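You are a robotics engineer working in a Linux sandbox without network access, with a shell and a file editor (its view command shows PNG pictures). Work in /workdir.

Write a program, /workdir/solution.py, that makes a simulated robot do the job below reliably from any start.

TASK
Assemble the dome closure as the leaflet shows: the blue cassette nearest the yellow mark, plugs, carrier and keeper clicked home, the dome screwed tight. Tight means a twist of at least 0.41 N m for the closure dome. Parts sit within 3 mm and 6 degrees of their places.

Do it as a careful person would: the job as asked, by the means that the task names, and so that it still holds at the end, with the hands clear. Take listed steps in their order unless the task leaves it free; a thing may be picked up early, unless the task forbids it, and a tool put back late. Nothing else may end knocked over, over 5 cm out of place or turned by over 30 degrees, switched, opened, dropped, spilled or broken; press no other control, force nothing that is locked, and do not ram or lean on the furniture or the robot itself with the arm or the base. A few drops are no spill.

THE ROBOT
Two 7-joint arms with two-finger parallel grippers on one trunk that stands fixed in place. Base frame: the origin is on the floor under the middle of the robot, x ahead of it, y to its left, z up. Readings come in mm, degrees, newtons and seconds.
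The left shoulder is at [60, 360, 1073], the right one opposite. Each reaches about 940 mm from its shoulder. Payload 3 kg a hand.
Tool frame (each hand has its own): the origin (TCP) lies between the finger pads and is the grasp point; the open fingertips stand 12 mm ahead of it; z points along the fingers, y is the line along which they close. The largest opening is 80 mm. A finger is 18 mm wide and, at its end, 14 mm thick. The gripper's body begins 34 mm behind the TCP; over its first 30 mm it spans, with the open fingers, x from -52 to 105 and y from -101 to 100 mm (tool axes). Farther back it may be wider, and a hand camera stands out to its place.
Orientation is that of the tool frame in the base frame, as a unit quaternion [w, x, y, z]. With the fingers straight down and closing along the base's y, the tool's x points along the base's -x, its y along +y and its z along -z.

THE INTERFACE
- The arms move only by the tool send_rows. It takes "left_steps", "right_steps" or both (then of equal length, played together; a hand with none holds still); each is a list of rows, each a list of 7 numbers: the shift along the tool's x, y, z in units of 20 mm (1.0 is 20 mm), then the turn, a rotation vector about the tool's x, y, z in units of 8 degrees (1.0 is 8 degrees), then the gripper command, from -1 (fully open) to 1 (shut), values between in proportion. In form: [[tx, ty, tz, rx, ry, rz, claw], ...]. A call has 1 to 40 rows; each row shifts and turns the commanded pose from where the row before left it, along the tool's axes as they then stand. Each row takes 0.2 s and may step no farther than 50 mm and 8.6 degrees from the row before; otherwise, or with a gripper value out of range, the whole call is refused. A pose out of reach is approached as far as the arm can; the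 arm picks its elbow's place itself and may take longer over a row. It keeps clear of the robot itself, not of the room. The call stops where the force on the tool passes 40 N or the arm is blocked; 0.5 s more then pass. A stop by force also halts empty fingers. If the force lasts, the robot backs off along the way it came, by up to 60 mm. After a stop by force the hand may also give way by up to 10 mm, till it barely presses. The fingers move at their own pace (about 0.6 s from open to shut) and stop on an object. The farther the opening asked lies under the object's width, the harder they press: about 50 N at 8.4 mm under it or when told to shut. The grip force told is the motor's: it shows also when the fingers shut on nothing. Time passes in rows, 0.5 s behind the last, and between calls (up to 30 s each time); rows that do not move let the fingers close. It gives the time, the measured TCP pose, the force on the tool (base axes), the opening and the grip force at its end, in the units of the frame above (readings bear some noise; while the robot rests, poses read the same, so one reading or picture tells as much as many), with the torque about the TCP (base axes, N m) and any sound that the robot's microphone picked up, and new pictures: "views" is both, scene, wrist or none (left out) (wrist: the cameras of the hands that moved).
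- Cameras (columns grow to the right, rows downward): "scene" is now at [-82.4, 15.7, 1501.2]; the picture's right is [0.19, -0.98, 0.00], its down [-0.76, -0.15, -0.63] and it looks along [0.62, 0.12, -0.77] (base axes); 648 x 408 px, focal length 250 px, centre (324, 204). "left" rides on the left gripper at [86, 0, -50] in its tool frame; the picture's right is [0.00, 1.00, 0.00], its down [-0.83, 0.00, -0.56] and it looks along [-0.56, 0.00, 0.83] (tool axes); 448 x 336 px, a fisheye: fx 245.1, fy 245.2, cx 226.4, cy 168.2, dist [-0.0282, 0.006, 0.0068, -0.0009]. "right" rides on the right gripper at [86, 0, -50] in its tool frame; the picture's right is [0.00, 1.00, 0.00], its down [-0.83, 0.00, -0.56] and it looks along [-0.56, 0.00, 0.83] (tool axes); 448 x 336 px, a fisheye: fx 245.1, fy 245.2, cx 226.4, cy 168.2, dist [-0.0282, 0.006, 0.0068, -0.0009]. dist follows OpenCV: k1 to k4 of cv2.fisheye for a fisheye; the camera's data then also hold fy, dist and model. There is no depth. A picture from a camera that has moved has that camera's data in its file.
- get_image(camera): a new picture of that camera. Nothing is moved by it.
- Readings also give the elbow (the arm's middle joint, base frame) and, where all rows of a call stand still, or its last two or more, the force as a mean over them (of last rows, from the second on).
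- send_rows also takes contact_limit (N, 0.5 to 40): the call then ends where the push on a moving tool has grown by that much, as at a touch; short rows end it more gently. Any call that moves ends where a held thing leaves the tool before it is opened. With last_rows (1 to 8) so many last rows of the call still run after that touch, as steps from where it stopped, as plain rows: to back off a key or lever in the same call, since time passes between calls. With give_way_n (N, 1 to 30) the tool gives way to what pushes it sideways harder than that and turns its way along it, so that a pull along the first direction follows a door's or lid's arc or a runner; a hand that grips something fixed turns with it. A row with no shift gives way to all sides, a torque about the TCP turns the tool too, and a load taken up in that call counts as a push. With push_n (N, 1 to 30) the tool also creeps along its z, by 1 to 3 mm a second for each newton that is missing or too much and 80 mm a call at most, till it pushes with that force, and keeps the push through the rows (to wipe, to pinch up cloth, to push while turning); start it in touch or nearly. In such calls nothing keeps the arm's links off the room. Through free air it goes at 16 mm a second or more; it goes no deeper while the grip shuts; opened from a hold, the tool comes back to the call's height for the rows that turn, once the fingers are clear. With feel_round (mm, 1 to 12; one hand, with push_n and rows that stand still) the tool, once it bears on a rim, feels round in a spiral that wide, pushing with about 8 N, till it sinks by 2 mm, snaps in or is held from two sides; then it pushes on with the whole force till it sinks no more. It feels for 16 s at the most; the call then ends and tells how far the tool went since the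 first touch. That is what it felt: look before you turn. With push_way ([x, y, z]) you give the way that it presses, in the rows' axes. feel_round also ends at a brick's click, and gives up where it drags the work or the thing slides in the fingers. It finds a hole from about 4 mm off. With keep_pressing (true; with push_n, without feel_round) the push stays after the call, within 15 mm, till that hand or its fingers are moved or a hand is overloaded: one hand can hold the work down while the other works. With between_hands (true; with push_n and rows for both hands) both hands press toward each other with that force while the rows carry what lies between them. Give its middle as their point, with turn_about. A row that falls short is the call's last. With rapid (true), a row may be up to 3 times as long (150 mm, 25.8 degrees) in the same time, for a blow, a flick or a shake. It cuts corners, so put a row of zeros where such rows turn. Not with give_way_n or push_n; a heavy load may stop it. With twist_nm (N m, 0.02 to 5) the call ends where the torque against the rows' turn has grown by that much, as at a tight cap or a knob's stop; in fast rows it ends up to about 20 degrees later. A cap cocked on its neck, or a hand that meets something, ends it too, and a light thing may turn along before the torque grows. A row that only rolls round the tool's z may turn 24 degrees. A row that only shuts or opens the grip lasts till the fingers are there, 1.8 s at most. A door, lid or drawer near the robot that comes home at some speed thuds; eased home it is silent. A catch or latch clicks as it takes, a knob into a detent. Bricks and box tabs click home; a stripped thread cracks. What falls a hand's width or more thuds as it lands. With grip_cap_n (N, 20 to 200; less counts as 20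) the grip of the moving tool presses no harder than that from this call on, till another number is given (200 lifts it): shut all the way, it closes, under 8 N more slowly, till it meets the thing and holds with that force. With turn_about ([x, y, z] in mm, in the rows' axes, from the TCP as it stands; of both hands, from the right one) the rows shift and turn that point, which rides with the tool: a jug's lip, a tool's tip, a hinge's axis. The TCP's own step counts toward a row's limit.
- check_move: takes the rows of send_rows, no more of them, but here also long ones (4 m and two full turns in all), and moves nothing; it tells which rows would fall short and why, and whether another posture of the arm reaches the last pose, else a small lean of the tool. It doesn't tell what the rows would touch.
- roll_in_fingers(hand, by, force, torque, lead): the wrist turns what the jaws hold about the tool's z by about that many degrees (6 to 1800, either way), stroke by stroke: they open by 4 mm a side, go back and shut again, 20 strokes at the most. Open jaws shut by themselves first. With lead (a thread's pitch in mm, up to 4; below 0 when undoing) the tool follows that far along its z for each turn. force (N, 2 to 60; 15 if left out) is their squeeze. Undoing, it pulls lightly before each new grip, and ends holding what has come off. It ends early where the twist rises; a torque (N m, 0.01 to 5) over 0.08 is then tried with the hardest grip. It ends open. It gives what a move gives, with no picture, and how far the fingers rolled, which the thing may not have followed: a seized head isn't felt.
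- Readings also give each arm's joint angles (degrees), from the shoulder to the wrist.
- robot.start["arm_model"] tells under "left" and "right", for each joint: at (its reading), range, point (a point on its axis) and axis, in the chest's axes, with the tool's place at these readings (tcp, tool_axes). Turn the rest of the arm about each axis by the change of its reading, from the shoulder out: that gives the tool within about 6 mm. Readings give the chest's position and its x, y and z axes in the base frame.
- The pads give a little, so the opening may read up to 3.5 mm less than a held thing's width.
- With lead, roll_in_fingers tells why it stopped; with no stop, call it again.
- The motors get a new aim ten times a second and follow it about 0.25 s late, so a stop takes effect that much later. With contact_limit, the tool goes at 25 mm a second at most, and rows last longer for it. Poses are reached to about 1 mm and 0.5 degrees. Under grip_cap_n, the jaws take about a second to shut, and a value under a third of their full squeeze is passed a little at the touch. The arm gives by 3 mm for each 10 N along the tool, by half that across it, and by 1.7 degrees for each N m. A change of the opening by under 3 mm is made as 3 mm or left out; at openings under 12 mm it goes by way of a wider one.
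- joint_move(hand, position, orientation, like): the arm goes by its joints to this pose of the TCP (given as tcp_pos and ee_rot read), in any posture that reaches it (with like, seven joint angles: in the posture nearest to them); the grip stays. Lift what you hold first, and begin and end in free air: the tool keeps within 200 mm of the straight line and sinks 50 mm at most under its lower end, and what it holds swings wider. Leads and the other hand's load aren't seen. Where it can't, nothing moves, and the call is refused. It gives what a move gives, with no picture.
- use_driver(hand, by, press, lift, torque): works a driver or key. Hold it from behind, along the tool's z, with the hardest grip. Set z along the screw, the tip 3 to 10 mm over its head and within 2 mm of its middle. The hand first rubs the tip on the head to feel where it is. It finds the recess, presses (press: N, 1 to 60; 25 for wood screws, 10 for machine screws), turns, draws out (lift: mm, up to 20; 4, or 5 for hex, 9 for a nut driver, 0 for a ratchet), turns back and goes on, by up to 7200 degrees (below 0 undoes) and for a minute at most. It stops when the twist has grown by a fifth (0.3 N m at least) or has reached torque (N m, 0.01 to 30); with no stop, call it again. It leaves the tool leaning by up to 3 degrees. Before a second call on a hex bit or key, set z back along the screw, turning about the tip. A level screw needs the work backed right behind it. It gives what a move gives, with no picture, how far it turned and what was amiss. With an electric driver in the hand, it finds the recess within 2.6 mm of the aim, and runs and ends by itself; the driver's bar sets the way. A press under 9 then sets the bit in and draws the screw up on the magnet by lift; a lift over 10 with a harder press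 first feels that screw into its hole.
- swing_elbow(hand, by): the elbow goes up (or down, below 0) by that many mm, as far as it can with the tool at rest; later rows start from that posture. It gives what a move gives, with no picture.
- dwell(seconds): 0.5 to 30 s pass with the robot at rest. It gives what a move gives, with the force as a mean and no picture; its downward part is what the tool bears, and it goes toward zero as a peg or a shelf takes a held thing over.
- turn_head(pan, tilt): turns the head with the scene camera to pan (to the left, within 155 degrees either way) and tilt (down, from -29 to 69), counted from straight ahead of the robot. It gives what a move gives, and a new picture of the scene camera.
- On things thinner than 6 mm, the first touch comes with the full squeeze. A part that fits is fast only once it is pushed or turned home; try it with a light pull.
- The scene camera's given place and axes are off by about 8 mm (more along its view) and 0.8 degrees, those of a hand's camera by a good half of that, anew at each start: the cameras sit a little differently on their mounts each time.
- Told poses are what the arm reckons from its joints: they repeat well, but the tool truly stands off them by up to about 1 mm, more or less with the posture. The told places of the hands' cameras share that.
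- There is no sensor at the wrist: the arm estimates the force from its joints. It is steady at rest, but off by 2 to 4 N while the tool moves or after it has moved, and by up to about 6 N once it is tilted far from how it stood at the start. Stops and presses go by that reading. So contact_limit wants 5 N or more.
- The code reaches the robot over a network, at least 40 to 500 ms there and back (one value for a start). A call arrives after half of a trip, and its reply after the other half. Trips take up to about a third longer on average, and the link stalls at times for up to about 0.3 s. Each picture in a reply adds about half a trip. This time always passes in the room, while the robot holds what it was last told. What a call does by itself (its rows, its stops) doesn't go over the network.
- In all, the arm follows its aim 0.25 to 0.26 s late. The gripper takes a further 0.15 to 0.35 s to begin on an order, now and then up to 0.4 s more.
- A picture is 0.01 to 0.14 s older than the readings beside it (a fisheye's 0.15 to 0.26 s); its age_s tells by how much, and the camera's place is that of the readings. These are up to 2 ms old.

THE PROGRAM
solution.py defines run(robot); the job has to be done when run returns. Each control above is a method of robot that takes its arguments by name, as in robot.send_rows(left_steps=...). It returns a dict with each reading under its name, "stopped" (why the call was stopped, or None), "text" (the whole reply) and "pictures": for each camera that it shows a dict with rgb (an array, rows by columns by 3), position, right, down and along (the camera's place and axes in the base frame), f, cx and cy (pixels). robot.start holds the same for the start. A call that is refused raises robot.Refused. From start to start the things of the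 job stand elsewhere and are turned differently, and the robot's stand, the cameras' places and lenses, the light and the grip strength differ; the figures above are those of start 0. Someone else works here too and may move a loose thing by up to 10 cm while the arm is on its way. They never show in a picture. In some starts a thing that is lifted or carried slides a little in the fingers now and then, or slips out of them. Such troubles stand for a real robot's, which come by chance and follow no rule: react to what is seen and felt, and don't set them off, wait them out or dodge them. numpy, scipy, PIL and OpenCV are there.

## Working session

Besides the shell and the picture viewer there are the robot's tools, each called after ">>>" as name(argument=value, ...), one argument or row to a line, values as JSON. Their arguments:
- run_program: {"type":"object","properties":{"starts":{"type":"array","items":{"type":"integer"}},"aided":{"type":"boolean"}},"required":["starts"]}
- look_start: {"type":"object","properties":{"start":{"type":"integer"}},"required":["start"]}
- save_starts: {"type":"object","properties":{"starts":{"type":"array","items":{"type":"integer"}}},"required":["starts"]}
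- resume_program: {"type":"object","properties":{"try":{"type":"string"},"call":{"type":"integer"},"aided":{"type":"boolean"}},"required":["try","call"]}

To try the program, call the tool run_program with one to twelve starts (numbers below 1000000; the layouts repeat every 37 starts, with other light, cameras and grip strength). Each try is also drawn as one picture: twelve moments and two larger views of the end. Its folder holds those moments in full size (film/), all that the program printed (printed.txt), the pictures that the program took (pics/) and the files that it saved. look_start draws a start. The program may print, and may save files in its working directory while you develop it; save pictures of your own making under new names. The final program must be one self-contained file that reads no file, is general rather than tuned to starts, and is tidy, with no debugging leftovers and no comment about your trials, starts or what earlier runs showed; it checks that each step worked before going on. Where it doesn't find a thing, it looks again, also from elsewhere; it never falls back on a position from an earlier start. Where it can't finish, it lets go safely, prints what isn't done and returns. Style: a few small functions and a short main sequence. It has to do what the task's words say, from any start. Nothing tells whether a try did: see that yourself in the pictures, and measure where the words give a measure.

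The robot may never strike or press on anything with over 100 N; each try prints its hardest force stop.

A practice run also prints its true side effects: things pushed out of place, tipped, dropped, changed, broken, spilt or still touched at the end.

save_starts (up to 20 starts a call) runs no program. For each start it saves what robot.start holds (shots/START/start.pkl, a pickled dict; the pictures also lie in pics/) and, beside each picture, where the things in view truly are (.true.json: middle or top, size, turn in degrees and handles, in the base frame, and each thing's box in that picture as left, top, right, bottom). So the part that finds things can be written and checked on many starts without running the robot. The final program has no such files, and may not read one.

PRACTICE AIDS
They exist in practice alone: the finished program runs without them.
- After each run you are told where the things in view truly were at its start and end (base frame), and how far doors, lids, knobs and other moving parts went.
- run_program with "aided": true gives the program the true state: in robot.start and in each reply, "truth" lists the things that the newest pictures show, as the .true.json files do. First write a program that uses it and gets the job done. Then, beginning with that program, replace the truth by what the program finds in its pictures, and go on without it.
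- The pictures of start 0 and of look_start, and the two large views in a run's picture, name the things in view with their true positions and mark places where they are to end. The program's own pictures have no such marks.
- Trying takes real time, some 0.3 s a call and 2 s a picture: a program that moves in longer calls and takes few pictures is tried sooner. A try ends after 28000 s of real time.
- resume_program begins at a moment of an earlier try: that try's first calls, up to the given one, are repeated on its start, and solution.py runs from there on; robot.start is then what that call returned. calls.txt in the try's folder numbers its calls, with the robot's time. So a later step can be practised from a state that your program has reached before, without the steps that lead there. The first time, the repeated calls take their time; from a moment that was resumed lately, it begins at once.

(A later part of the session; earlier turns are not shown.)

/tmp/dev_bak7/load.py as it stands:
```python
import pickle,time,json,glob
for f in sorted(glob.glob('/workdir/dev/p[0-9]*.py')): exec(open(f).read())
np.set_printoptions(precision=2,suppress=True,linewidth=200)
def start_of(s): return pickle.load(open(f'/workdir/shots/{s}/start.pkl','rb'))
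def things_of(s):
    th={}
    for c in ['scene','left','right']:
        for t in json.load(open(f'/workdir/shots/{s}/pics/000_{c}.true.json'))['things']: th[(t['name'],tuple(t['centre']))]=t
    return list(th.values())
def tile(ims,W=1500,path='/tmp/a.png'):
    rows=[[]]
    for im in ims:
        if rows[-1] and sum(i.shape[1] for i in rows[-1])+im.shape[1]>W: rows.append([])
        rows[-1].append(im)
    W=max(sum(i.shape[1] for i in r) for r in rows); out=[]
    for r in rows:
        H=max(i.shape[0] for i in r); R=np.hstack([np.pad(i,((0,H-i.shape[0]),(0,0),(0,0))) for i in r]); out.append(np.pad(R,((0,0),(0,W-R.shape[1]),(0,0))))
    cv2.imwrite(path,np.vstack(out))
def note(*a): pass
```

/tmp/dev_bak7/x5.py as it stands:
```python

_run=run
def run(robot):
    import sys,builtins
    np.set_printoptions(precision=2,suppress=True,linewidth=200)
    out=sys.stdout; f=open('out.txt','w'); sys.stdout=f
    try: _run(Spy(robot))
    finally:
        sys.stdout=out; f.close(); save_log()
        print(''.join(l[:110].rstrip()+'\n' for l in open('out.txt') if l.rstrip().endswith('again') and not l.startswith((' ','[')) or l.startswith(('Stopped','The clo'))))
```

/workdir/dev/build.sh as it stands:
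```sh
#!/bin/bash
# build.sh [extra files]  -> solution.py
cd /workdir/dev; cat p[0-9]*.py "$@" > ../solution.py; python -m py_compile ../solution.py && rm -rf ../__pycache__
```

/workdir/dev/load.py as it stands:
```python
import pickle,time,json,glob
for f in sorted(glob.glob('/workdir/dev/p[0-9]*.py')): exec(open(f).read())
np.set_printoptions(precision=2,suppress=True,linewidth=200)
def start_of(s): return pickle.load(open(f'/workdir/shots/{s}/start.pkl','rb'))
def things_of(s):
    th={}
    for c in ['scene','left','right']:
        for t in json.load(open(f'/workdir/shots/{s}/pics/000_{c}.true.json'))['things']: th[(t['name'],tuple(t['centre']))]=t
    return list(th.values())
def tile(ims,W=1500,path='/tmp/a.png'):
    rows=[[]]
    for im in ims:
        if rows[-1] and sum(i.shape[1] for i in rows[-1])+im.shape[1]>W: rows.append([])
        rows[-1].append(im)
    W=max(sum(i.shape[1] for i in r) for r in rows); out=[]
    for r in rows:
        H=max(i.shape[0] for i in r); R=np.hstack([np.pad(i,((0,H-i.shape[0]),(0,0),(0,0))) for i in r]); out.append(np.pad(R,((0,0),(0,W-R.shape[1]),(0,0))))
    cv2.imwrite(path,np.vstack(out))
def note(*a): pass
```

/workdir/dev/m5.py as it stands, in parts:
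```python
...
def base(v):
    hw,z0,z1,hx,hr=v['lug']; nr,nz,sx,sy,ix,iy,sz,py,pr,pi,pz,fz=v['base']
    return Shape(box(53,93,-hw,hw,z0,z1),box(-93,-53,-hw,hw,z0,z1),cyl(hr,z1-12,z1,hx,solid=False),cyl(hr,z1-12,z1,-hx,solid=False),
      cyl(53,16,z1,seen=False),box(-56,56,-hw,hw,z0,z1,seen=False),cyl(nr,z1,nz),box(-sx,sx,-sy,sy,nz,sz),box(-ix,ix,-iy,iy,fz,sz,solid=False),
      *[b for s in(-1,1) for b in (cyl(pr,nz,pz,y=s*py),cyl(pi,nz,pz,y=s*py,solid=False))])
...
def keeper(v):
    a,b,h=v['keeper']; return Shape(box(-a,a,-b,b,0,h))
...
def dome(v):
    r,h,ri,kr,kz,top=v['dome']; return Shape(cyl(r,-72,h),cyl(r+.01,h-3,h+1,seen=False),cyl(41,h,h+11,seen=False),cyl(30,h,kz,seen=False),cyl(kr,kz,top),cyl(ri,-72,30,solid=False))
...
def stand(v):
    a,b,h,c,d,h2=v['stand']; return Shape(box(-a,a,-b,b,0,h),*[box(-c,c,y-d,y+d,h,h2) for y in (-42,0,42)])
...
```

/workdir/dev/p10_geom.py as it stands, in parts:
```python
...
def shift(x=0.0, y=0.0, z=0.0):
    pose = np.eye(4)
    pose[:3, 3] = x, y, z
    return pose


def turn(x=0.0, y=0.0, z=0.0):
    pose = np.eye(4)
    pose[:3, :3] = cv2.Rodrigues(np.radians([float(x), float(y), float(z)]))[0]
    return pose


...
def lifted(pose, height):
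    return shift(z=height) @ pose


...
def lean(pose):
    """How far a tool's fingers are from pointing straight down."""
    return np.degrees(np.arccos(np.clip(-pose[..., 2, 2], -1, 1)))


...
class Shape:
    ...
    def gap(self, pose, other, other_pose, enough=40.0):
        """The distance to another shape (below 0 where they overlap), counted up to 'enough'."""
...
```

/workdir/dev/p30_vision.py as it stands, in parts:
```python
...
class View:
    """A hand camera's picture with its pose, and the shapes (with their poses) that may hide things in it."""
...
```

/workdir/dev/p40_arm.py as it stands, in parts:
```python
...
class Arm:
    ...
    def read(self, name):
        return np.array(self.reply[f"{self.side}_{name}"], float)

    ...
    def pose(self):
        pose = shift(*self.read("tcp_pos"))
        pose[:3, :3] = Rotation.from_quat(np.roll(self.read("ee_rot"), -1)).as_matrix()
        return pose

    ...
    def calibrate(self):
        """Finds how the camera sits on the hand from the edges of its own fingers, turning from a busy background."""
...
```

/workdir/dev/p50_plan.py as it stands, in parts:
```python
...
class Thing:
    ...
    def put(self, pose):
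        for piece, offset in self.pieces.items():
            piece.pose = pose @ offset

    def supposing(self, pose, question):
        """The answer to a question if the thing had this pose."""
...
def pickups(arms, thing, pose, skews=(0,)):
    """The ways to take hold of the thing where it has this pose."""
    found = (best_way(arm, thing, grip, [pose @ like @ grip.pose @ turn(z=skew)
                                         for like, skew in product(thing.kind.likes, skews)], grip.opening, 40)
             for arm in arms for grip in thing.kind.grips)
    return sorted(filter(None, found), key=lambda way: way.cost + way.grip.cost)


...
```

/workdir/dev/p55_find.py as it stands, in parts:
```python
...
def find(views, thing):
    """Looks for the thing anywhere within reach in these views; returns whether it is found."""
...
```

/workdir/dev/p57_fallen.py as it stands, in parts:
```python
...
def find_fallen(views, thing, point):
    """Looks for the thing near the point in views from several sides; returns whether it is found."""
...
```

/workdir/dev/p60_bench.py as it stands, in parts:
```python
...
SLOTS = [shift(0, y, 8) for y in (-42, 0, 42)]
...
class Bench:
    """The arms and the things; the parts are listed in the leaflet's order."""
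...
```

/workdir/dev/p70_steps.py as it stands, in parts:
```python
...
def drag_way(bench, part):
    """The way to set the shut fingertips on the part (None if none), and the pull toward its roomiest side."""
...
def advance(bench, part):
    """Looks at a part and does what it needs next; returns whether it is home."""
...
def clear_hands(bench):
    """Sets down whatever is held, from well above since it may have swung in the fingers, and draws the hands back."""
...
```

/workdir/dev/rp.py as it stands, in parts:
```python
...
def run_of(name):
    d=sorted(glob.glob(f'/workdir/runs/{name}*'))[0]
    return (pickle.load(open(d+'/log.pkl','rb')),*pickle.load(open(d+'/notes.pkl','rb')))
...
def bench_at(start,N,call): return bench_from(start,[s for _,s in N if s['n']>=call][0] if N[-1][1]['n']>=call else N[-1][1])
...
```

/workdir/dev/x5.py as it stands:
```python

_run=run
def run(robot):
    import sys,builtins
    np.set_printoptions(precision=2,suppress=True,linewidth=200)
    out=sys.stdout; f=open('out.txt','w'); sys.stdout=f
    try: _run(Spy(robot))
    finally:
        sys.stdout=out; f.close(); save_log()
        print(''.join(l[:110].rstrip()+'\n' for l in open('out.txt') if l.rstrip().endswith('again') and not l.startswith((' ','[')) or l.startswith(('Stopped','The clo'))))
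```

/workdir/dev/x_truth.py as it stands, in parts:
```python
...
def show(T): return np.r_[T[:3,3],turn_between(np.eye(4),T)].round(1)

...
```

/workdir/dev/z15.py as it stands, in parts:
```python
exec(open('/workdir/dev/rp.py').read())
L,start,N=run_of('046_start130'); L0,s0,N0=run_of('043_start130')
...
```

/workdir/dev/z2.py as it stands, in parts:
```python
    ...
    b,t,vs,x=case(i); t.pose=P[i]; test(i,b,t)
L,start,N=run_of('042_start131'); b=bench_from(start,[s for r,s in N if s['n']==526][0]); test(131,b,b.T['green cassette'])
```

>>> run_program(
  starts=[1000,1001,1002,1003,1004,1005,1006,1007,1008,1009,1010,1011],
)

```text
start 1000: the program ran to its end; ended at 1151 s after 568 calls; force stops 0; side effects: none; picture: runs/048_start1000/film.png
truly, at the start (base frame, mm): closure base middle [558.0, 102.0, 766.0], turned -46.0 degrees; blue splice cassette middle [487.0, 245.0, 788.0], turned -44.0 degrees; orange splice cassette middle [516.0, 276.0, 788.0], turned -44.0 degrees; green splice cassette middle [458.0, 215.0, 788.0], turned -44.0 degrees; sealing ring middle [667.0, -92.0, 744.0], turned -153.0 degrees; port plug middle [602.0, 178.0, 748.0], turned 149.0 degrees; port plug middle [596.0, 327.0, 748.0], turned 129.0 degrees; cassette carrier middle [364.0, 257.0, 755.0], turned 71.0 degrees; cassette keeper middle [431.0, 4.0, 747.0], turned -89.0 degrees; closure dome middle [778.0, 40.0, 787.0], turned 52.0 degrees; slotted stand middle [487.0, 245.0, 753.0], turned -44.0 degrees; leaflet middle [815.0, 330.0, 873.0], turned -40.0 degrees
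truly, at the end (base frame, mm): closure base middle [558.0, 101.0, 766.0], turned -46.0 degrees; sealing ring middle [558.0, 101.0, 768.0], turned -99.0 degrees; closure dome middle [558.0, 101.0, 844.0], turned -43.0 degrees
The closure is assembled and its dome is tight.

start 1001: the program ran to its end; ended at 1435 s after 686 calls; force stops 0; side effects: none; picture: runs/048_start1001/film.png
truly, at the start (base frame, mm): closure base middle [638.0, 127.0, 766.0], turned 46.0 degrees; blue splice cassette middle [504.0, 241.0, 788.0], turned -70.0 degrees; orange splice cassette middle [543.0, 256.0, 788.0], turned -70.0 degrees; green splice cassette middle [465.0, 227.0, 788.0], turned -70.0 degrees; sealing ring middle [776.0, -186.0, 744.0], turned -79.0 degrees; port plug middle [530.0, -64.0, 748.0], turned -115.0 degrees; port plug middle [465.0, 124.0, 748.0], turned 119.0 degrees; cassette carrier middle [634.0, -59.0, 755.0], turned 17.0 degrees; cassette keeper middle [769.0, 122.0, 747.0], turned -105.0 degrees; closure dome middle [849.0, -20.0, 787.0], turned -33.0 degrees; slotted stand middle [504.0, 241.0, 753.0], turned -70.0 degrees
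truly, at the end (base frame, mm): closure base middle [514.0, 79.0, 766.0], turned -90.0 degrees; sealing ring middle [513.0, 80.0, 768.0], turned 115.0 degrees; closure dome middle [514.0, 79.0, 844.0], turned 109.0 degrees
keeper: the keeper isn't where it was; trying again
The closure is assembled and its dome is tight.

start 1002: the program ran to its end; ended at 967 s after 526 calls; force stops 0; side effects: none; picture: runs/048_start1002/film.png
truly, at the start (base frame, mm): closure base middle [621.0, 102.0, 766.0], turned 89.0 degrees; blue splice cassette middle [443.0, 164.0, 788.0], turned -45.0 degrees; orange splice cassette middle [473.0, 194.0, 788.0], turned -45.0 degrees; green splice cassette middle [414.0, 134.0, 788.0], turned -45.0 degrees; sealing ring middle [715.0, -97.0, 744.0], turned 170.0 degrees; port plug middle [482.0, -9.0, 748.0], turned 143.0 degrees; port plug middle [529.0, 297.0, 748.0], turned 6.0 degrees; cassette carrier middle [356.0, 91.0, 755.0], turned 45.0 degrees; cassette keeper middle [616.0, -151.0, 747.0], turned -27.0 degrees; closure dome middle [818.0, -13.0, 787.0], turned 122.0 degrees; slotted stand middle [443.0, 164.0, 753.0], turned -45.0 degrees; leaflet middle [832.0, 289.0, 873.0], turned -45.0 degrees
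truly, at the end (base frame, mm): closure base middle [621.0, 103.0, 766.0], turned 89.0 degrees; sealing ring middle [621.0, 102.0, 768.0], turned -162.0 degrees; closure dome middle [621.0, 103.0, 844.0], turned 80.0 degrees
The closure is assembled and its dome is tight.

start 1003: the program ran to its end; ended at 1155 s after 650 calls; force stops 0; side effects: none; picture: runs/048_start1003/film.png
truly, at the start (base frame, mm): closure base middle [500.0, -16.0, 766.0], turned -106.0 degrees; blue splice cassette middle [490.0, 218.0, 788.0], turned -91.0 degrees; orange splice cassette middle [532.0, 217.0, 788.0], turned -91.0 degrees; green splice cassette middle [448.0, 219.0, 788.0], turned -91.0 degrees; sealing ring middle [372.0, -237.0, 744.0], turned -18.0 degrees; port plug middle [626.0, 85.0, 748.0], turned -126.0 degrees; port plug middle [288.0, -18.0, 748.0], turned -92.0 degrees; cassette carrier middle [304.0, -91.0, 755.0], turned 12.0 degrees; cassette keeper middle [361.0, 191.0, 747.0], turned 126.0 degrees; closure dome middle [546.0, -228.0, 787.0], turned 96.0 degrees; leaflet middle [798.0, -80.0, 873.0], turned -91.0 degrees; slotted stand middle [490.0, 218.0, 753.0], turned -91.0 degrees
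truly, at the end (base frame, mm): closure base middle [501.0, -16.0, 766.0], turned -107.0 degrees; sealing ring middle [501.0, -15.0, 768.0], turned -77.0 degrees; closure dome middle [501.0, -16.0, 844.0], turned 50.0 degrees
carrier: the carrier isn't seen in the fingers as it was taken; trying again
keeper: the keeper isn't where it was; trying again
The closure is assembled and its dome is tight.

start 1004: the program ran to its end; ended at 982 s after 550 calls; force stops 1, the hardest at 40 N; side effects: none; picture: runs/048_start1004/film.png
truly, at the start (base frame, mm): closure base middle [690.0, 21.0, 766.0], turned -60.0 degrees; blue splice cassette middle [553.0, 184.0, 788.0], turned -40.0 degrees; orange splice cassette middle [580.0, 217.0, 788.0], turned -40.0 degrees; green splice cassette middle [527.0, 152.0, 788.0], turned -40.0 degrees; sealing ring middle [545.0, -78.0, 744.0], turned 108.0 degrees; port plug middle [725.0, 155.0, 748.0], turned -158.0 degrees; port plug middle [506.0, 80.0, 748.0], turned 23.0 degrees; cassette carrier middle [727.0, -286.0, 755.0], turned -79.0 degrees; cassette keeper middle [770.0, -161.0, 747.0], turned 149.0 degrees; closure dome middle [922.0, -208.0, 787.0], turned -16.0 degrees; slotted stand middle [553.0, 184.0, 753.0], turned -40.0 degrees
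truly, at the end (base frame, mm): closure base middle [691.0, 20.0, 766.0], turned -61.0 degrees; sealing ring middle [691.0, 20.0, 768.0], turned -179.0 degrees; closure dome middle [691.0, 20.0, 844.0], turned 79.0 degrees
The closure is assembled and its dome is tight.

start 1005: the program ran to its end; ended at 2010 s after 1017 calls; force stops 2, the hardest at 40 N; side effects: none; picture: runs/048_start1005/film.png
truly, at the start (base frame, mm): closure base middle [688.0, 65.0, 766.0], turned -48.0 degrees; blue splice cassette middle [512.0, 178.0, 788.0], turned -82.0 degrees; orange splice cassette middle [554.0, 184.0, 788.0], turned -82.0 degrees; green splice cassette middle [470.0, 173.0, 788.0], turned -82.0 degrees; sealing ring middle [671.0, -173.0, 744.0], turned -5.0 degrees; port plug middle [410.0, 132.0, 748.0], turned 98.0 degrees; port plug middle [902.0, -143.0, 748.0], turned 61.0 degrees; cassette carrier middle [580.0, -102.0, 755.0], turned 140.0 degrees; cassette keeper middle [538.0, 30.0, 747.0], turned 18.0 degrees; closure dome middle [866.0, -26.0, 787.0], turned -134.0 degrees; slotted stand middle [512.0, 178.0, 753.0], turned -82.0 degrees
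truly, at the end (base frame, mm): closure base middle [688.0, 65.0, 766.0], turned -48.0 degrees; blue splice cassette middle [501.0, 175.0, 788.0], turned -80.0 degrees; orange splice cassette middle [521.0, 95.0, 743.0], turned -80.0 degrees; green splice cassette middle [696.0, 71.0, 834.0], turned 132.0 degrees; sealing ring middle [688.0, 65.0, 768.0], turned 22.0 degrees; port plug middle [710.0, 84.0, 795.0], turned 72.0 degrees; port plug middle [667.0, 46.0, 795.0], turned 32.0 degrees; cassette carrier middle [689.0, 65.0, 818.0], turned -48.0 degrees; cassette keeper middle [538.0, 30.0, 747.0], turned 18.0 degrees; closure dome middle [866.0, -26.0, 787.0], turned -134.0 degrees
second plug: the second plug isn't seen in the fingers as it was taken; trying again
orange cassette: the orange cassette has slipped out of the fingers; trying again
Stopped: the orange cassette keeps failing. Not done: the orange cassette isn't set in, the blue cassette isn't set in, the keeper isn't set in, the dome isn't set in, the dome isn't screwed tight.

start 1006: the program ran to its end; ended at 1423 s after 841 calls; force stops 0; side effects: none; picture: runs/048_start1006/film.png
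truly, at the start (base frame, mm): closure base middle [323.0, 148.0, 766.0], turned -128.0 degrees; blue splice cassette middle [523.0, 289.0, 788.0], turned -55.0 degrees; orange splice cassette middle [557.0, 313.0, 788.0], turned -55.0 degrees; green splice cassette middle [489.0, 265.0, 788.0], turned -55.0 degrees; sealing ring middle [667.0, -74.0, 744.0], turned 85.0 degrees; port plug middle [519.0, -77.0, 748.0], turned 133.0 degrees; port plug middle [578.0, 70.0, 748.0], turned 19.0 degrees; cassette carrier middle [481.0, 101.0, 755.0], turned -1.0 degrees; cassette keeper middle [662.0, 171.0, 747.0], turned -31.0 degrees; closure dome middle [748.0, 64.0, 787.0], turned 43.0 degrees; slotted stand middle [523.0, 289.0, 753.0], turned -55.0 degrees; leaflet middle [747.0, 360.0, 873.0], turned -52.0 degrees
truly, at the end (base frame, mm): closure base middle [510.0, 0.0, 766.0], turned -91.0 degrees; sealing ring middle [510.0, 0.0, 768.0], turned 93.0 degrees; closure dome middle [510.0, 0.0, 844.0], turned 35.0 degrees
ring: the ring isn't where it was; trying again
orange cassette: the orange cassette isn't held as it should be; trying again
The closure is assembled and its dome is tight.

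start 1007: the program ran to its end; ended at 1573 s after 808 calls; force stops 0; side effects: none; picture: runs/048_start1007/film.png
truly, at the start (base frame, mm): closure base middle [696.0, -9.0, 766.0], turned 138.0 degrees; blue splice cassette middle [568.0, 316.0, 788.0], turned -66.0 degrees; orange splice cassette middle [606.0, 333.0, 788.0], turned -66.0 degrees; green splice cassette middle [529.0, 299.0, 788.0], turned -66.0 degrees; sealing ring middle [754.0, 247.0, 744.0], turned -52.0 degrees; port plug middle [519.0, 135.0, 748.0], turned 45.0 degrees; port plug middle [538.0, -14.0, 748.0], turned -131.0 degrees; cassette carrier middle [644.0, 178.0, 755.0], turned -117.0 degrees; cassette keeper middle [808.0, -133.0, 747.0], turned 53.0 degrees; closure dome middle [894.0, 76.0, 787.0], turned -10.0 degrees; slotted stand middle [568.0, 316.0, 753.0], turned -66.0 degrees
truly, at the end (base frame, mm): closure base middle [697.0, -8.0, 766.0], turned 138.0 degrees; sealing ring middle [697.0, -9.0, 768.0], turned 63.0 degrees; closure dome middle [697.0, -8.0, 844.0], turned 110.0 degrees
ring: the ring has slipped out of the fingers; trying again
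first plug: the first plug has slipped out of the fingers; trying again
carrier: the carrier isn't where it was; trying again
keeper: the keeper has slipped out of the fingers; trying again
The closure is assembled and its dome is tight.

start 1008: the program ran to its end; ended at 1171 s after 606 calls; force stops 2, the hardest at 41 N; side effects: none; picture: runs/048_start1008/film.png
truly, at the start (base frame, mm): closure base middle [589.0, 64.0, 766.0], turned 64.0 degrees; blue splice cassette middle [429.0, 176.0, 788.0], turned -47.0 degrees; orange splice cassette middle [460.0, 205.0, 788.0], turned -47.0 degrees; green splice cassette middle [399.0, 147.0, 788.0], turned -47.0 degrees; sealing ring middle [717.0, -196.0, 744.0], turned 67.0 degrees; port plug middle [688.0, -1.0, 748.0], turned -3.0 degrees; port plug middle [459.0, -22.0, 748.0], turned -94.0 degrees; cassette carrier middle [533.0, 341.0, 755.0], turned -30.0 degrees; cassette keeper middle [769.0, -79.0, 747.0], turned -104.0 degrees; closure dome middle [907.0, -4.0, 787.0], turned 45.0 degrees; slotted stand middle [429.0, 176.0, 753.0], turned -47.0 degrees; leaflet middle [820.0, 346.0, 873.0], turned -35.0 degrees
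truly, at the end (base frame, mm): closure base middle [592.0, 64.0, 766.0], turned 62.0 degrees; sealing ring middle [593.0, 64.0, 768.0], turned 69.0 degrees; closure dome middle [592.0, 64.0, 844.0], turned 67.0 degrees
The closure is assembled and its dome is tight.

start 1009: the program ran to its end; ended at 1132 s after 644 calls; force stops 0; side effects: none; picture: runs/048_start1009/film.png
truly, at the start (base frame, mm): closure base middle [589.0, 157.0, 766.0], turned 29.0 degrees; blue splice cassette middle [529.0, 331.0, 788.0], turned -59.0 degrees; orange splice cassette middle [565.0, 353.0, 788.0], turned -59.0 degrees; green splice cassette middle [493.0, 309.0, 788.0], turned -59.0 degrees; sealing ring middle [782.0, -104.0, 744.0], turned 156.0 degrees; port plug middle [640.0, 316.0, 748.0], turned -45.0 degrees; port plug middle [743.0, 199.0, 748.0], turned -119.0 degrees; cassette carrier middle [735.0, 314.0, 755.0], turned 162.0 degrees; cassette keeper middle [665.0, 2.0, 747.0], turned 67.0 degrees; closure dome middle [856.0, 103.0, 787.0], turned -94.0 degrees; slotted stand middle [529.0, 331.0, 753.0], turned -59.0 degrees; leaflet middle [846.0, 446.0, 873.0], turned -53.0 degrees
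truly, at the end (base frame, mm): closure base middle [589.0, 156.0, 766.0], turned 30.0 degrees; sealing ring middle [590.0, 156.0, 768.0], turned 87.0 degrees; closure dome middle [589.0, 156.0, 844.0], turned 122.0 degrees
The closure is assembled and its dome is tight.

start 1010: the program ran to its end; ended at 1321 s after 648 calls; force stops 0; side effects: none; picture: runs/048_start1010/film.png
truly, at the start (base frame, mm): closure base middle [676.0, 60.0, 766.0], turned -44.0 degrees; blue splice cassette middle [459.0, 166.0, 788.0], turned -34.0 degrees; orange splice cassette middle [483.0, 201.0, 788.0], turned -34.0 degrees; green splice cassette middle [435.0, 132.0, 788.0], turned -34.0 degrees; sealing ring middle [652.0, -188.0, 744.0], turned 125.0 degrees; port plug middle [671.0, 234.0, 748.0], turned -125.0 degrees; port plug middle [656.0, -68.0, 748.0], turned 45.0 degrees; cassette carrier middle [510.0, -25.0, 755.0], turned 100.0 degrees; cassette keeper middle [571.0, -115.0, 747.0], turned 42.0 degrees; closure dome middle [898.0, -59.0, 787.0], turned -101.0 degrees; slotted stand middle [459.0, 166.0, 753.0], turned -34.0 degrees; leaflet middle [825.0, 344.0, 873.0], turned -49.0 degrees
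truly, at the end (base frame, mm): closure base middle [677.0, 61.0, 766.0], turned -46.0 degrees; sealing ring middle [678.0, 61.0, 768.0], turned -176.0 degrees; closure dome middle [677.0, 61.0, 844.0], turned 43.0 degrees
keeper: the keeper has slipped out of the fingers; trying again
The closure is assembled and its dome is tight.

start 1011: the program ran to its end; ended at 1104 s after 577 calls; force stops 0; side effects: none; picture: runs/048_start1011/film.png
truly, at the start (base frame, mm): closure base middle [677.0, -1.0, 766.0], turned -136.0 degrees; blue splice cassette middle [559.0, 199.0, 788.0], turned -83.0 degrees; orange splice cassette middle [601.0, 204.0, 788.0], turned -83.0 degrees; green splice cassette middle [517.0, 195.0, 788.0], turned -83.0 degrees; sealing ring middle [566.0, -158.0, 744.0], turned 17.0 degrees; port plug middle [668.0, 133.0, 748.0], turned -59.0 degrees; port plug middle [460.0, 86.0, 748.0], turned 81.0 degrees; cassette carrier middle [755.0, 134.0, 755.0], turned 107.0 degrees; cassette keeper middle [513.0, 8.0, 747.0], turned -105.0 degrees; closure dome middle [791.0, -232.0, 787.0], turned 117.0 degrees; slotted stand middle [559.0, 199.0, 753.0], turned -83.0 degrees; leaflet middle [826.0, 296.0, 873.0], turned -43.0 degrees
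truly, at the end (base frame, mm): closure base middle [678.0, 0.0, 766.0], turned -135.0 degrees; sealing ring middle [678.0, 1.0, 768.0], turned 18.0 degrees; closure dome middle [678.0, 0.0, 844.0], turned -69.0 degrees
ring: the ring isn't where it was; trying again
The closure is assembled and its dome is tight.
```

View /workdir/runs/048_start1005/film.png

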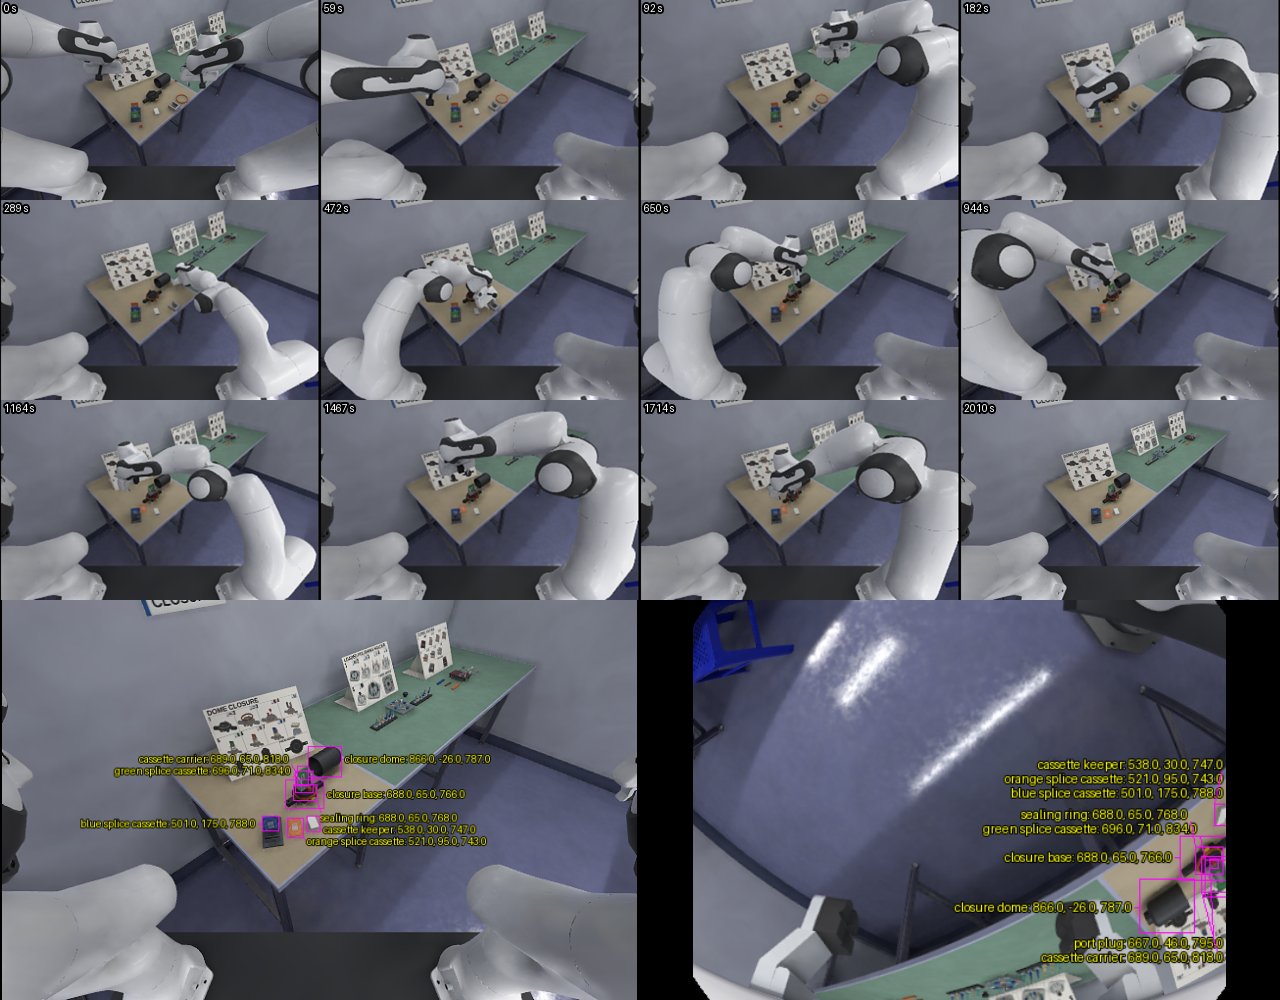

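```bash
cd /workdir/runs/048_start1005; ls pics | wc -l; ls pics | tail -130 | grep png | tr '\n' ' '; echo; cat pics/$(ls pics | grep json | tail -1) | head -c 900; echo; sed -n '440,470p' calls.txt | tr '\n' ';'
```

```text
228
316_left.png 318_left.png 332_left.png 349_right.png 352_right.png 355_right.png 363_right.png 365_right.png 370_right.png 376_right.png 393_left.png 396_left.png 399_left.png 420_left.png 426_left.png 431_left.png 440_left.png 447_left.png 460_left.png 468_left.png 485_right.png 492_right.png 507_right.png 514_right.png 523_right.png 529_right.png 554_left.png 559_left.png 570_left.png 576_left.png 602_right.png 609_right.png 619_right.png 635_left.png 649_left.png 654_left.png 670_right.png 679_right.png 697_right.png 702_right.png 709_right.png 725_left.png 742_left.png 747_left.png 758_left.png 765_left.png 791_right.png 796_right.png 804_right.png 811_right.png 838_left.png 843_left.png 859_right.png 866_right.png 880_right.png 887_right.png 894_right.png 911_left.png 936_right.png 942_right.png 948_right.png 963_left.png 979_left.png 987_left.png 997_left.png 
{"position": [649.1, 11.1, 990.8], "right": [-0.7064, -0.7078, 0.0016], "down": [-0.5862, 0.5862, 0.5593], "along": [-0.3968, 0.3942, -0.8289], "f": 245.1, "cx": 226.4, "cy": 168.2, "fy": 245.2, "dist": [-0.0282, 0.006, 0.0068, -0.0009], "model": "fisheye", "age_s": 0.209}
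440 769.1 s send_rows;441 770.8 s joint_move;442 772.6 s joint_move;443 774.3 s joint_move;444 775.2 s send_rows;445 776.0 s send_rows;446 776.9 s send_rows;447 807.8 s send_rows;448 809.4 s joint_move;449 811.1 s joint_move;450 812.8 s joint_move;451 813.7 s send_rows;452 815.2 s send_rows;453 818.7 s send_rows;454 821.6 s send_rows;455 823.6 s send_rows;456 826.2 s send_rows;457 827.5 s joint_move;458 828.4 s send_rows;459 829.9 s send_rows;460 830.7 s send_rows;461 832.9 s send_rows;462 834.5 s joint_move;463 836.0 s joint_move;464 837.6 s joint_move;465 838.5 s send_rows;466 839.4 s send_rows;467 840.2 s send_rows;468 842.5 s send_rows;469 844.2 s joint_move;470 845.7 s joint_move;
```

```bash
cd /workdir/runs/048_start1005/pics; python - <<'E'
import cv2,numpy as np,glob
fs=sorted(glob.glob('*_left.png')+glob.glob('*_right.png'),key=lambda f:int(f.split('_')[0]))
fs=[f for f in fs if 393<=int(f.split('_')[0])<=660][:24]
ims=[]
for f in fs:
    im=cv2.imread(f)[::-1,::-1]; im=cv2.resize(im,(336,252)); im=(255*(im/255.)**.8).astype(np.uint8); cv2.putText(im,f[:-4],(5,18),0,.6,(0,0,255),2); ims.append(im)
while len(ims)%5: ims.append(ims[0]*0)
cv2.imwrite('/tmp/a.png',np.vstack([np.hstack(ims[i:i+5]) for i in range(0,len(ims),5)]))
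E
```

```text
(no output)
```

View /tmp/a.png

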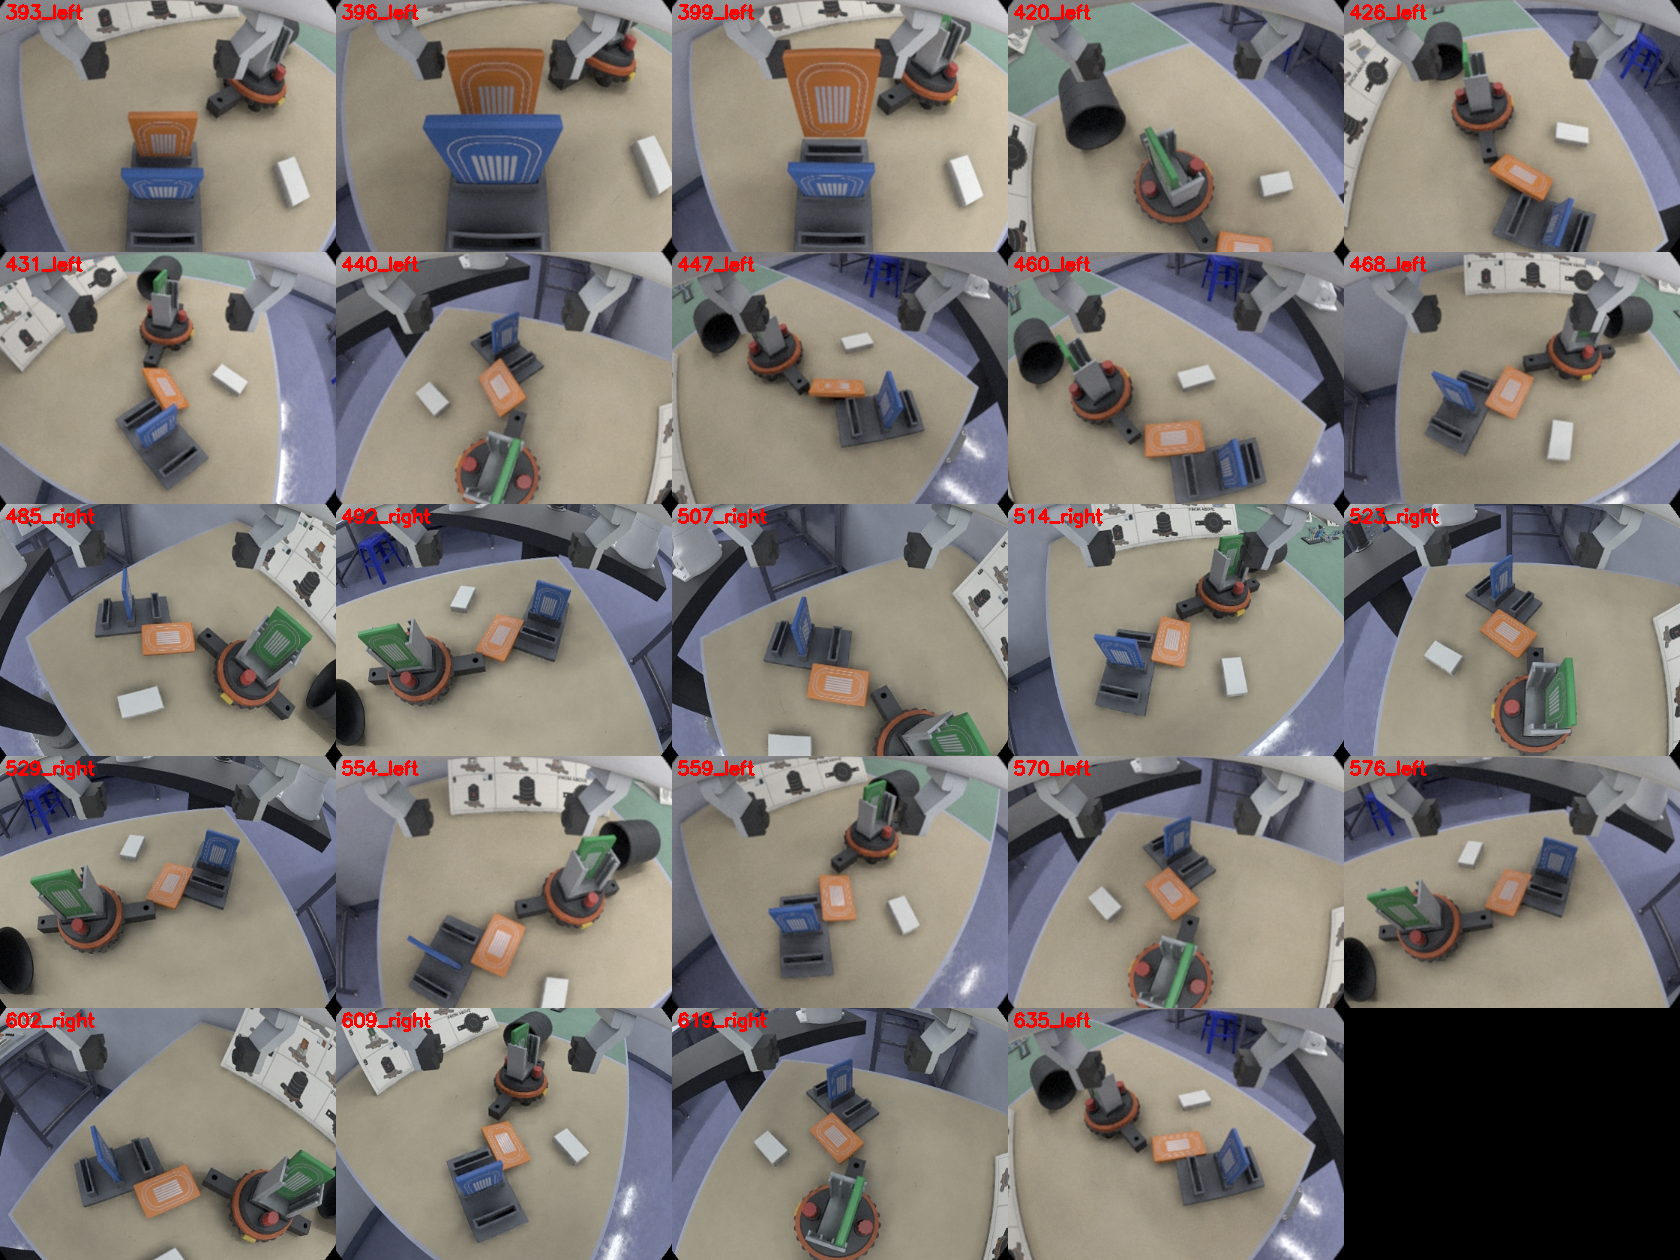

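```bash
cd /workdir/runs/048_start1005/pics; python - <<'E'
import cv2,numpy as np,glob,json
fs=sorted(glob.glob('*_left.png')+glob.glob('*_right.png'),key=lambda f:int(f.split('_')[0]))
# top-down rectified crops round the cassette
def top(f):
    d=json.load(open(f[:-4]+'.json')); im=cv2.imread(f); s=0.9
    X,Y=np.meshgrid(560+(150-np.arange(300))*s*0-0+0*np.arange(300),np.arange(300))
    u,v=np.meshgrid(np.arange(300),np.arange(300)); P=np.dstack([560+(150-v)*s,100+(150-u)*s,0*u+746])-d['position']
    c=P@np.array([d['right'],d['down'],d['along']]).T; r=np.hypot(c[...,0],c[...,1]); a=np.arctan2(r,c[...,2]); k=a*np.polyval([*d['dist'][::-1],1],a*a)/r
    o=cv2.remap(im,np.float32(c[...,0]*k*d['f']+d['cx']),np.float32(c[...,1]*k*d['fy']+d['cy']),cv2.INTER_CUBIC)
    cv2.putText(o,f[:-4],(5,18),0,.6,(0,0,255),2); return o
want=[426,460,507,554,602,635,679,725,758,791,838,880,911,963,997]
ims=[top(f) for f in fs if int(f.split('_')[0]) in want]
while len(ims)%5: ims.append(ims[0]*0)
cv2.imwrite('/tmp/a.png',np.vstack([np.hstack(ims[i:i+5]) for i in range(0,len(ims),5)]))
E
awk '{t=$2; if (t-p>12) printf "%s(%ds) ", $1, t-p; p=t}' ../calls.txt
```

```text
7(12s) 13(12s) 62(30s) 223(27s) 404(30s) 447(30s) 482(30s) 527(30s) 584(29s) 626(21s) 671(28s) 710(30s) 755(30s) 808(30s) 852(30s) 903(30s) 943(30s) 1000(24s) 
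```

View /tmp/a.png

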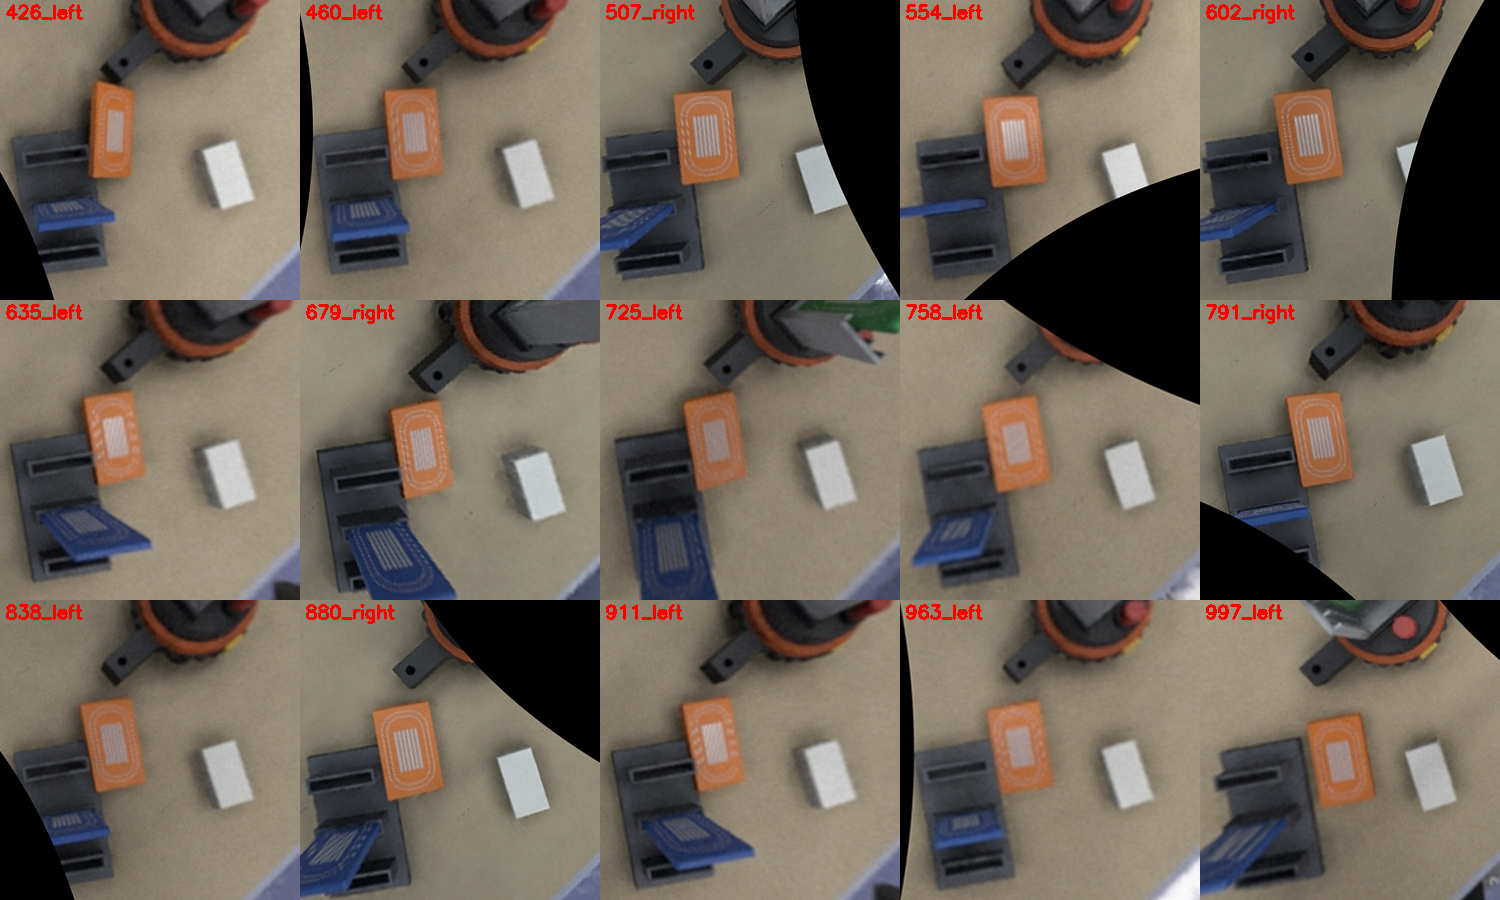

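```bash
cd /workdir/dev; export OMP_NUM_THREADS=1 OPENBLAS_NUM_THREADS=1; cat > z16.py <<'E'
exec(open('/workdir/dev/rp.py').read())
import json
def note(*a): pass
L,start,N=run_of('047_start170'); b=bench_at(start,N,480); del L
D='/workdir/runs/048_start1005/pics/'
def pic(n):
    f=glob.glob(D+f'{n}_*.png')[0]; d=json.load(open(f[:-4]+'.json')); d['rgb']=cv2.imread(f)[...,::-1].copy()
    P=np.eye(4); P[:3,:3]=np.transpose([d['right'],d['down'],d['along']]); P[:3,3]=d['position']; return View(d,P)
T=b.T; o=T['orange cassette']; g=T['green cassette']
b.base.mounted={p:p.seat for p in b.parts[:5]}; b.base.put(shift(688,65,740)@turn(z=-48))
b.stand.mounted={T['blue cassette']:SLOTS[1]}; b.stand.put(shift(510,178,740)@turn(z=-82))
b.keeper.pose=shift(538,30,740)@turn(z=18); b.dome.pose=shift(866,-26,787)@turn(z=-134)@turn(x=-90)@shift(z=-72)
b.leaflet.pose=shift(850,330,740)@turn(z=-50)@shift(y=-97)@turn(x=-29.5)
hull=cv2.convexHull(np.float32([(688,65),(512,178),(671,-173),(410,132),(902,-143),(580,-102),(538,30),(866,-26)]))
b.spots=np.array([s for s in product(range(250,950,20),range(-700,700,20)) if cv2.pointPolygonTest(hull,s,False)>=0],float)
vs=[pic(n) for n in (514,523,529)]; o.pose=None
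find(vs,b.stand); print(show(b.stand.pose))
print(find_fallen(vs,o,np.array([572,137,760.])),show(o.pose),o.middle,np.degrees(np.arccos(abs(o.pose[2,1]))))
pickle.dump(({t.name:t.pose for t in b.things},b.spots),open('/tmp/s1005.pkl','wb'))
print('picks',len(pickups(b.arms,o,o.pose)))
for k in range(3):
    way,pull=drag_way(b,o); print(pull,show(way.tool),way.arm.side,way.cost,lean(way.tool)); way.arm.tried.append(way.tool)
for t in o.others: print(t.name,t.supposing(lifted(t.pose,-1000),lambda:len(pickups(b.arms,o,o.pose))),round(o.shape.gap(o.pose,t.shape,t.pose),1))
E
python z16.py
```

```text
[518.8 179.6 740.    0.    0.  -83.3]
True [537.1 126.9 750.8 -59.5  73.8 -50.8] [576.8  131.13 750.34] 18.336932947679912
picks 0
[-28.28 -28.28   0.  ] [ 569.9  124.2  764.3 -142.8  109.6    0. ] right 0.19507335251126784 8.537736462515939e-07
[-28.28 -28.28   0.  ] [ 569.9  124.2  764.3   -0.  -155.    -0. ] left 0.22041773598990588 25.000000000000004
[-28.28 -28.28   0.  ] [ 569.9  124.2  764.3  -59.8 -144.5  -13.3] left 0.5284921106556763 25.000000000000004
leaflet 0 40.0
base 0 0.2
dome 0 40.0
green cassette 0 40.0
blue cassette 0 11.0
stand 0 2.3
carrier 0 40.0
ring 0 39.0
keeper 0 40.0
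first plug 0 40.0
second plug 0 40.0
```

```bash
cd /workdir/dev; export OMP_NUM_THREADS=1 OPENBLAS_NUM_THREADS=1; python - <<'E'
exec(open('/workdir/dev/rp.py').read())
L,start,N=run_of('047_start170')
open('x_r3.py','w').write(f'''
MODEL,CHEST={start['arm_model']!r},{start['chest position']!r}
def run(robot):
    robot.start.update({{'arm_model':MODEL,'chest position':CHEST}})
    b=Bench(robot); T={{t.name:t for t in b.things}}; o=T['orange cassette']
    print([(t['name'],t['centre'],t['tilt']) for t in robot.start.get('truth') or []])
    b.base.mounted={{p:p.seat for p in b.parts[:5]}}; b.base.put(shift(688,65,740)@turn(z=-48))
    b.stand.mounted={{T['blue cassette']:SLOTS[1]}}; b.stand.put(shift(512,178,740)@turn(z=-82))
    b.keeper.pose=shift(538,30,740)@turn(z=18); b.dome.pose=shift(866,-26,787)@turn(z=-134)@turn(x=-90)@shift(z=-72)
    b.leaflet.pose=shift(850,330,740)@turn(z=-50)@shift(y=-97)@turn(x=-29.5)
    hull=cv2.convexHull(np.float32([(688,65),(512,178),(671,-173),(410,132),(902,-143),(580,-102),(538,30),(866,-26)]))
    b.spots=np.array([s for s in product(range(250,950,20),range(-700,700,20)) if cv2.pointPolygonTest(hull,s,False)>=0],float)
    o.pose=shift(572,137,750)@turn(z=-82)@turn(x=90)@shift(z=-40); o.astray=True
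    try:
        for a in b.arms: a.calibrate()
        for _ in range(STEPS):
            try:
                if advance(b,o): print("The closure part done"); break
            except Trouble as e:
                print(e,'; trying again'); clear_hands(b)
    except Trouble as e: print('Stopped',e)
STEPS=4
''')
E
./build.sh x_truth.py x_log.py x_r3.py x5.py
```

```text
(no output)
```

>>> resume_program(
  try="048_start1005",
  call=468,
  aided=true,
)

```text
start 1005: the program ran to its end; ended at 1233 s after 176 calls; force stops 1, the hardest at 40 N; side effects: none; picture: runs/049_start1005/film.png
truly, at the start (base frame, mm): closure base middle [688.0, 65.0, 766.0], turned -48.0 degrees; blue splice cassette middle [512.0, 178.0, 788.0], turned -82.0 degrees; orange splice cassette middle [554.0, 184.0, 788.0], turned -82.0 degrees; green splice cassette middle [470.0, 173.0, 788.0], turned -82.0 degrees; sealing ring middle [671.0, -173.0, 744.0], turned -5.0 degrees; port plug middle [410.0, 132.0, 748.0], turned 98.0 degrees; port plug middle [902.0, -143.0, 748.0], turned 61.0 degrees; cassette carrier middle [580.0, -102.0, 755.0], turned 140.0 degrees; cassette keeper middle [538.0, 30.0, 747.0], turned 18.0 degrees; closure dome middle [866.0, -26.0, 787.0], turned -134.0 degrees; slotted stand middle [512.0, 178.0, 753.0], turned -82.0 degrees
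truly, at the end (base frame, mm): closure base middle [688.0, 65.0, 766.0], turned -48.0 degrees; blue splice cassette middle [512.0, 178.0, 788.0], turned -82.0 degrees; orange splice cassette middle [569.0, 132.0, 748.0], turned -82.0 degrees; green splice cassette middle [696.0, 71.0, 834.0], turned 132.0 degrees; sealing ring middle [688.0, 65.0, 768.0], turned 22.0 degrees; port plug middle [710.0, 84.0, 795.0], turned 72.0 degrees; port plug middle [667.0, 46.0, 795.0], turned 32.0 degrees; cassette carrier middle [689.0, 65.0, 818.0], turned -48.0 degrees; cassette keeper middle [538.0, 30.0, 747.0], turned 18.0 degrees; closure dome middle [866.0, -26.0, 787.0], turned -134.0 degrees; slotted stand middle [512.0, 178.0, 753.0], turned -82.0 degrees; leaflet middle [966.0, 260.0, 873.0], turned -57.0 degrees
```

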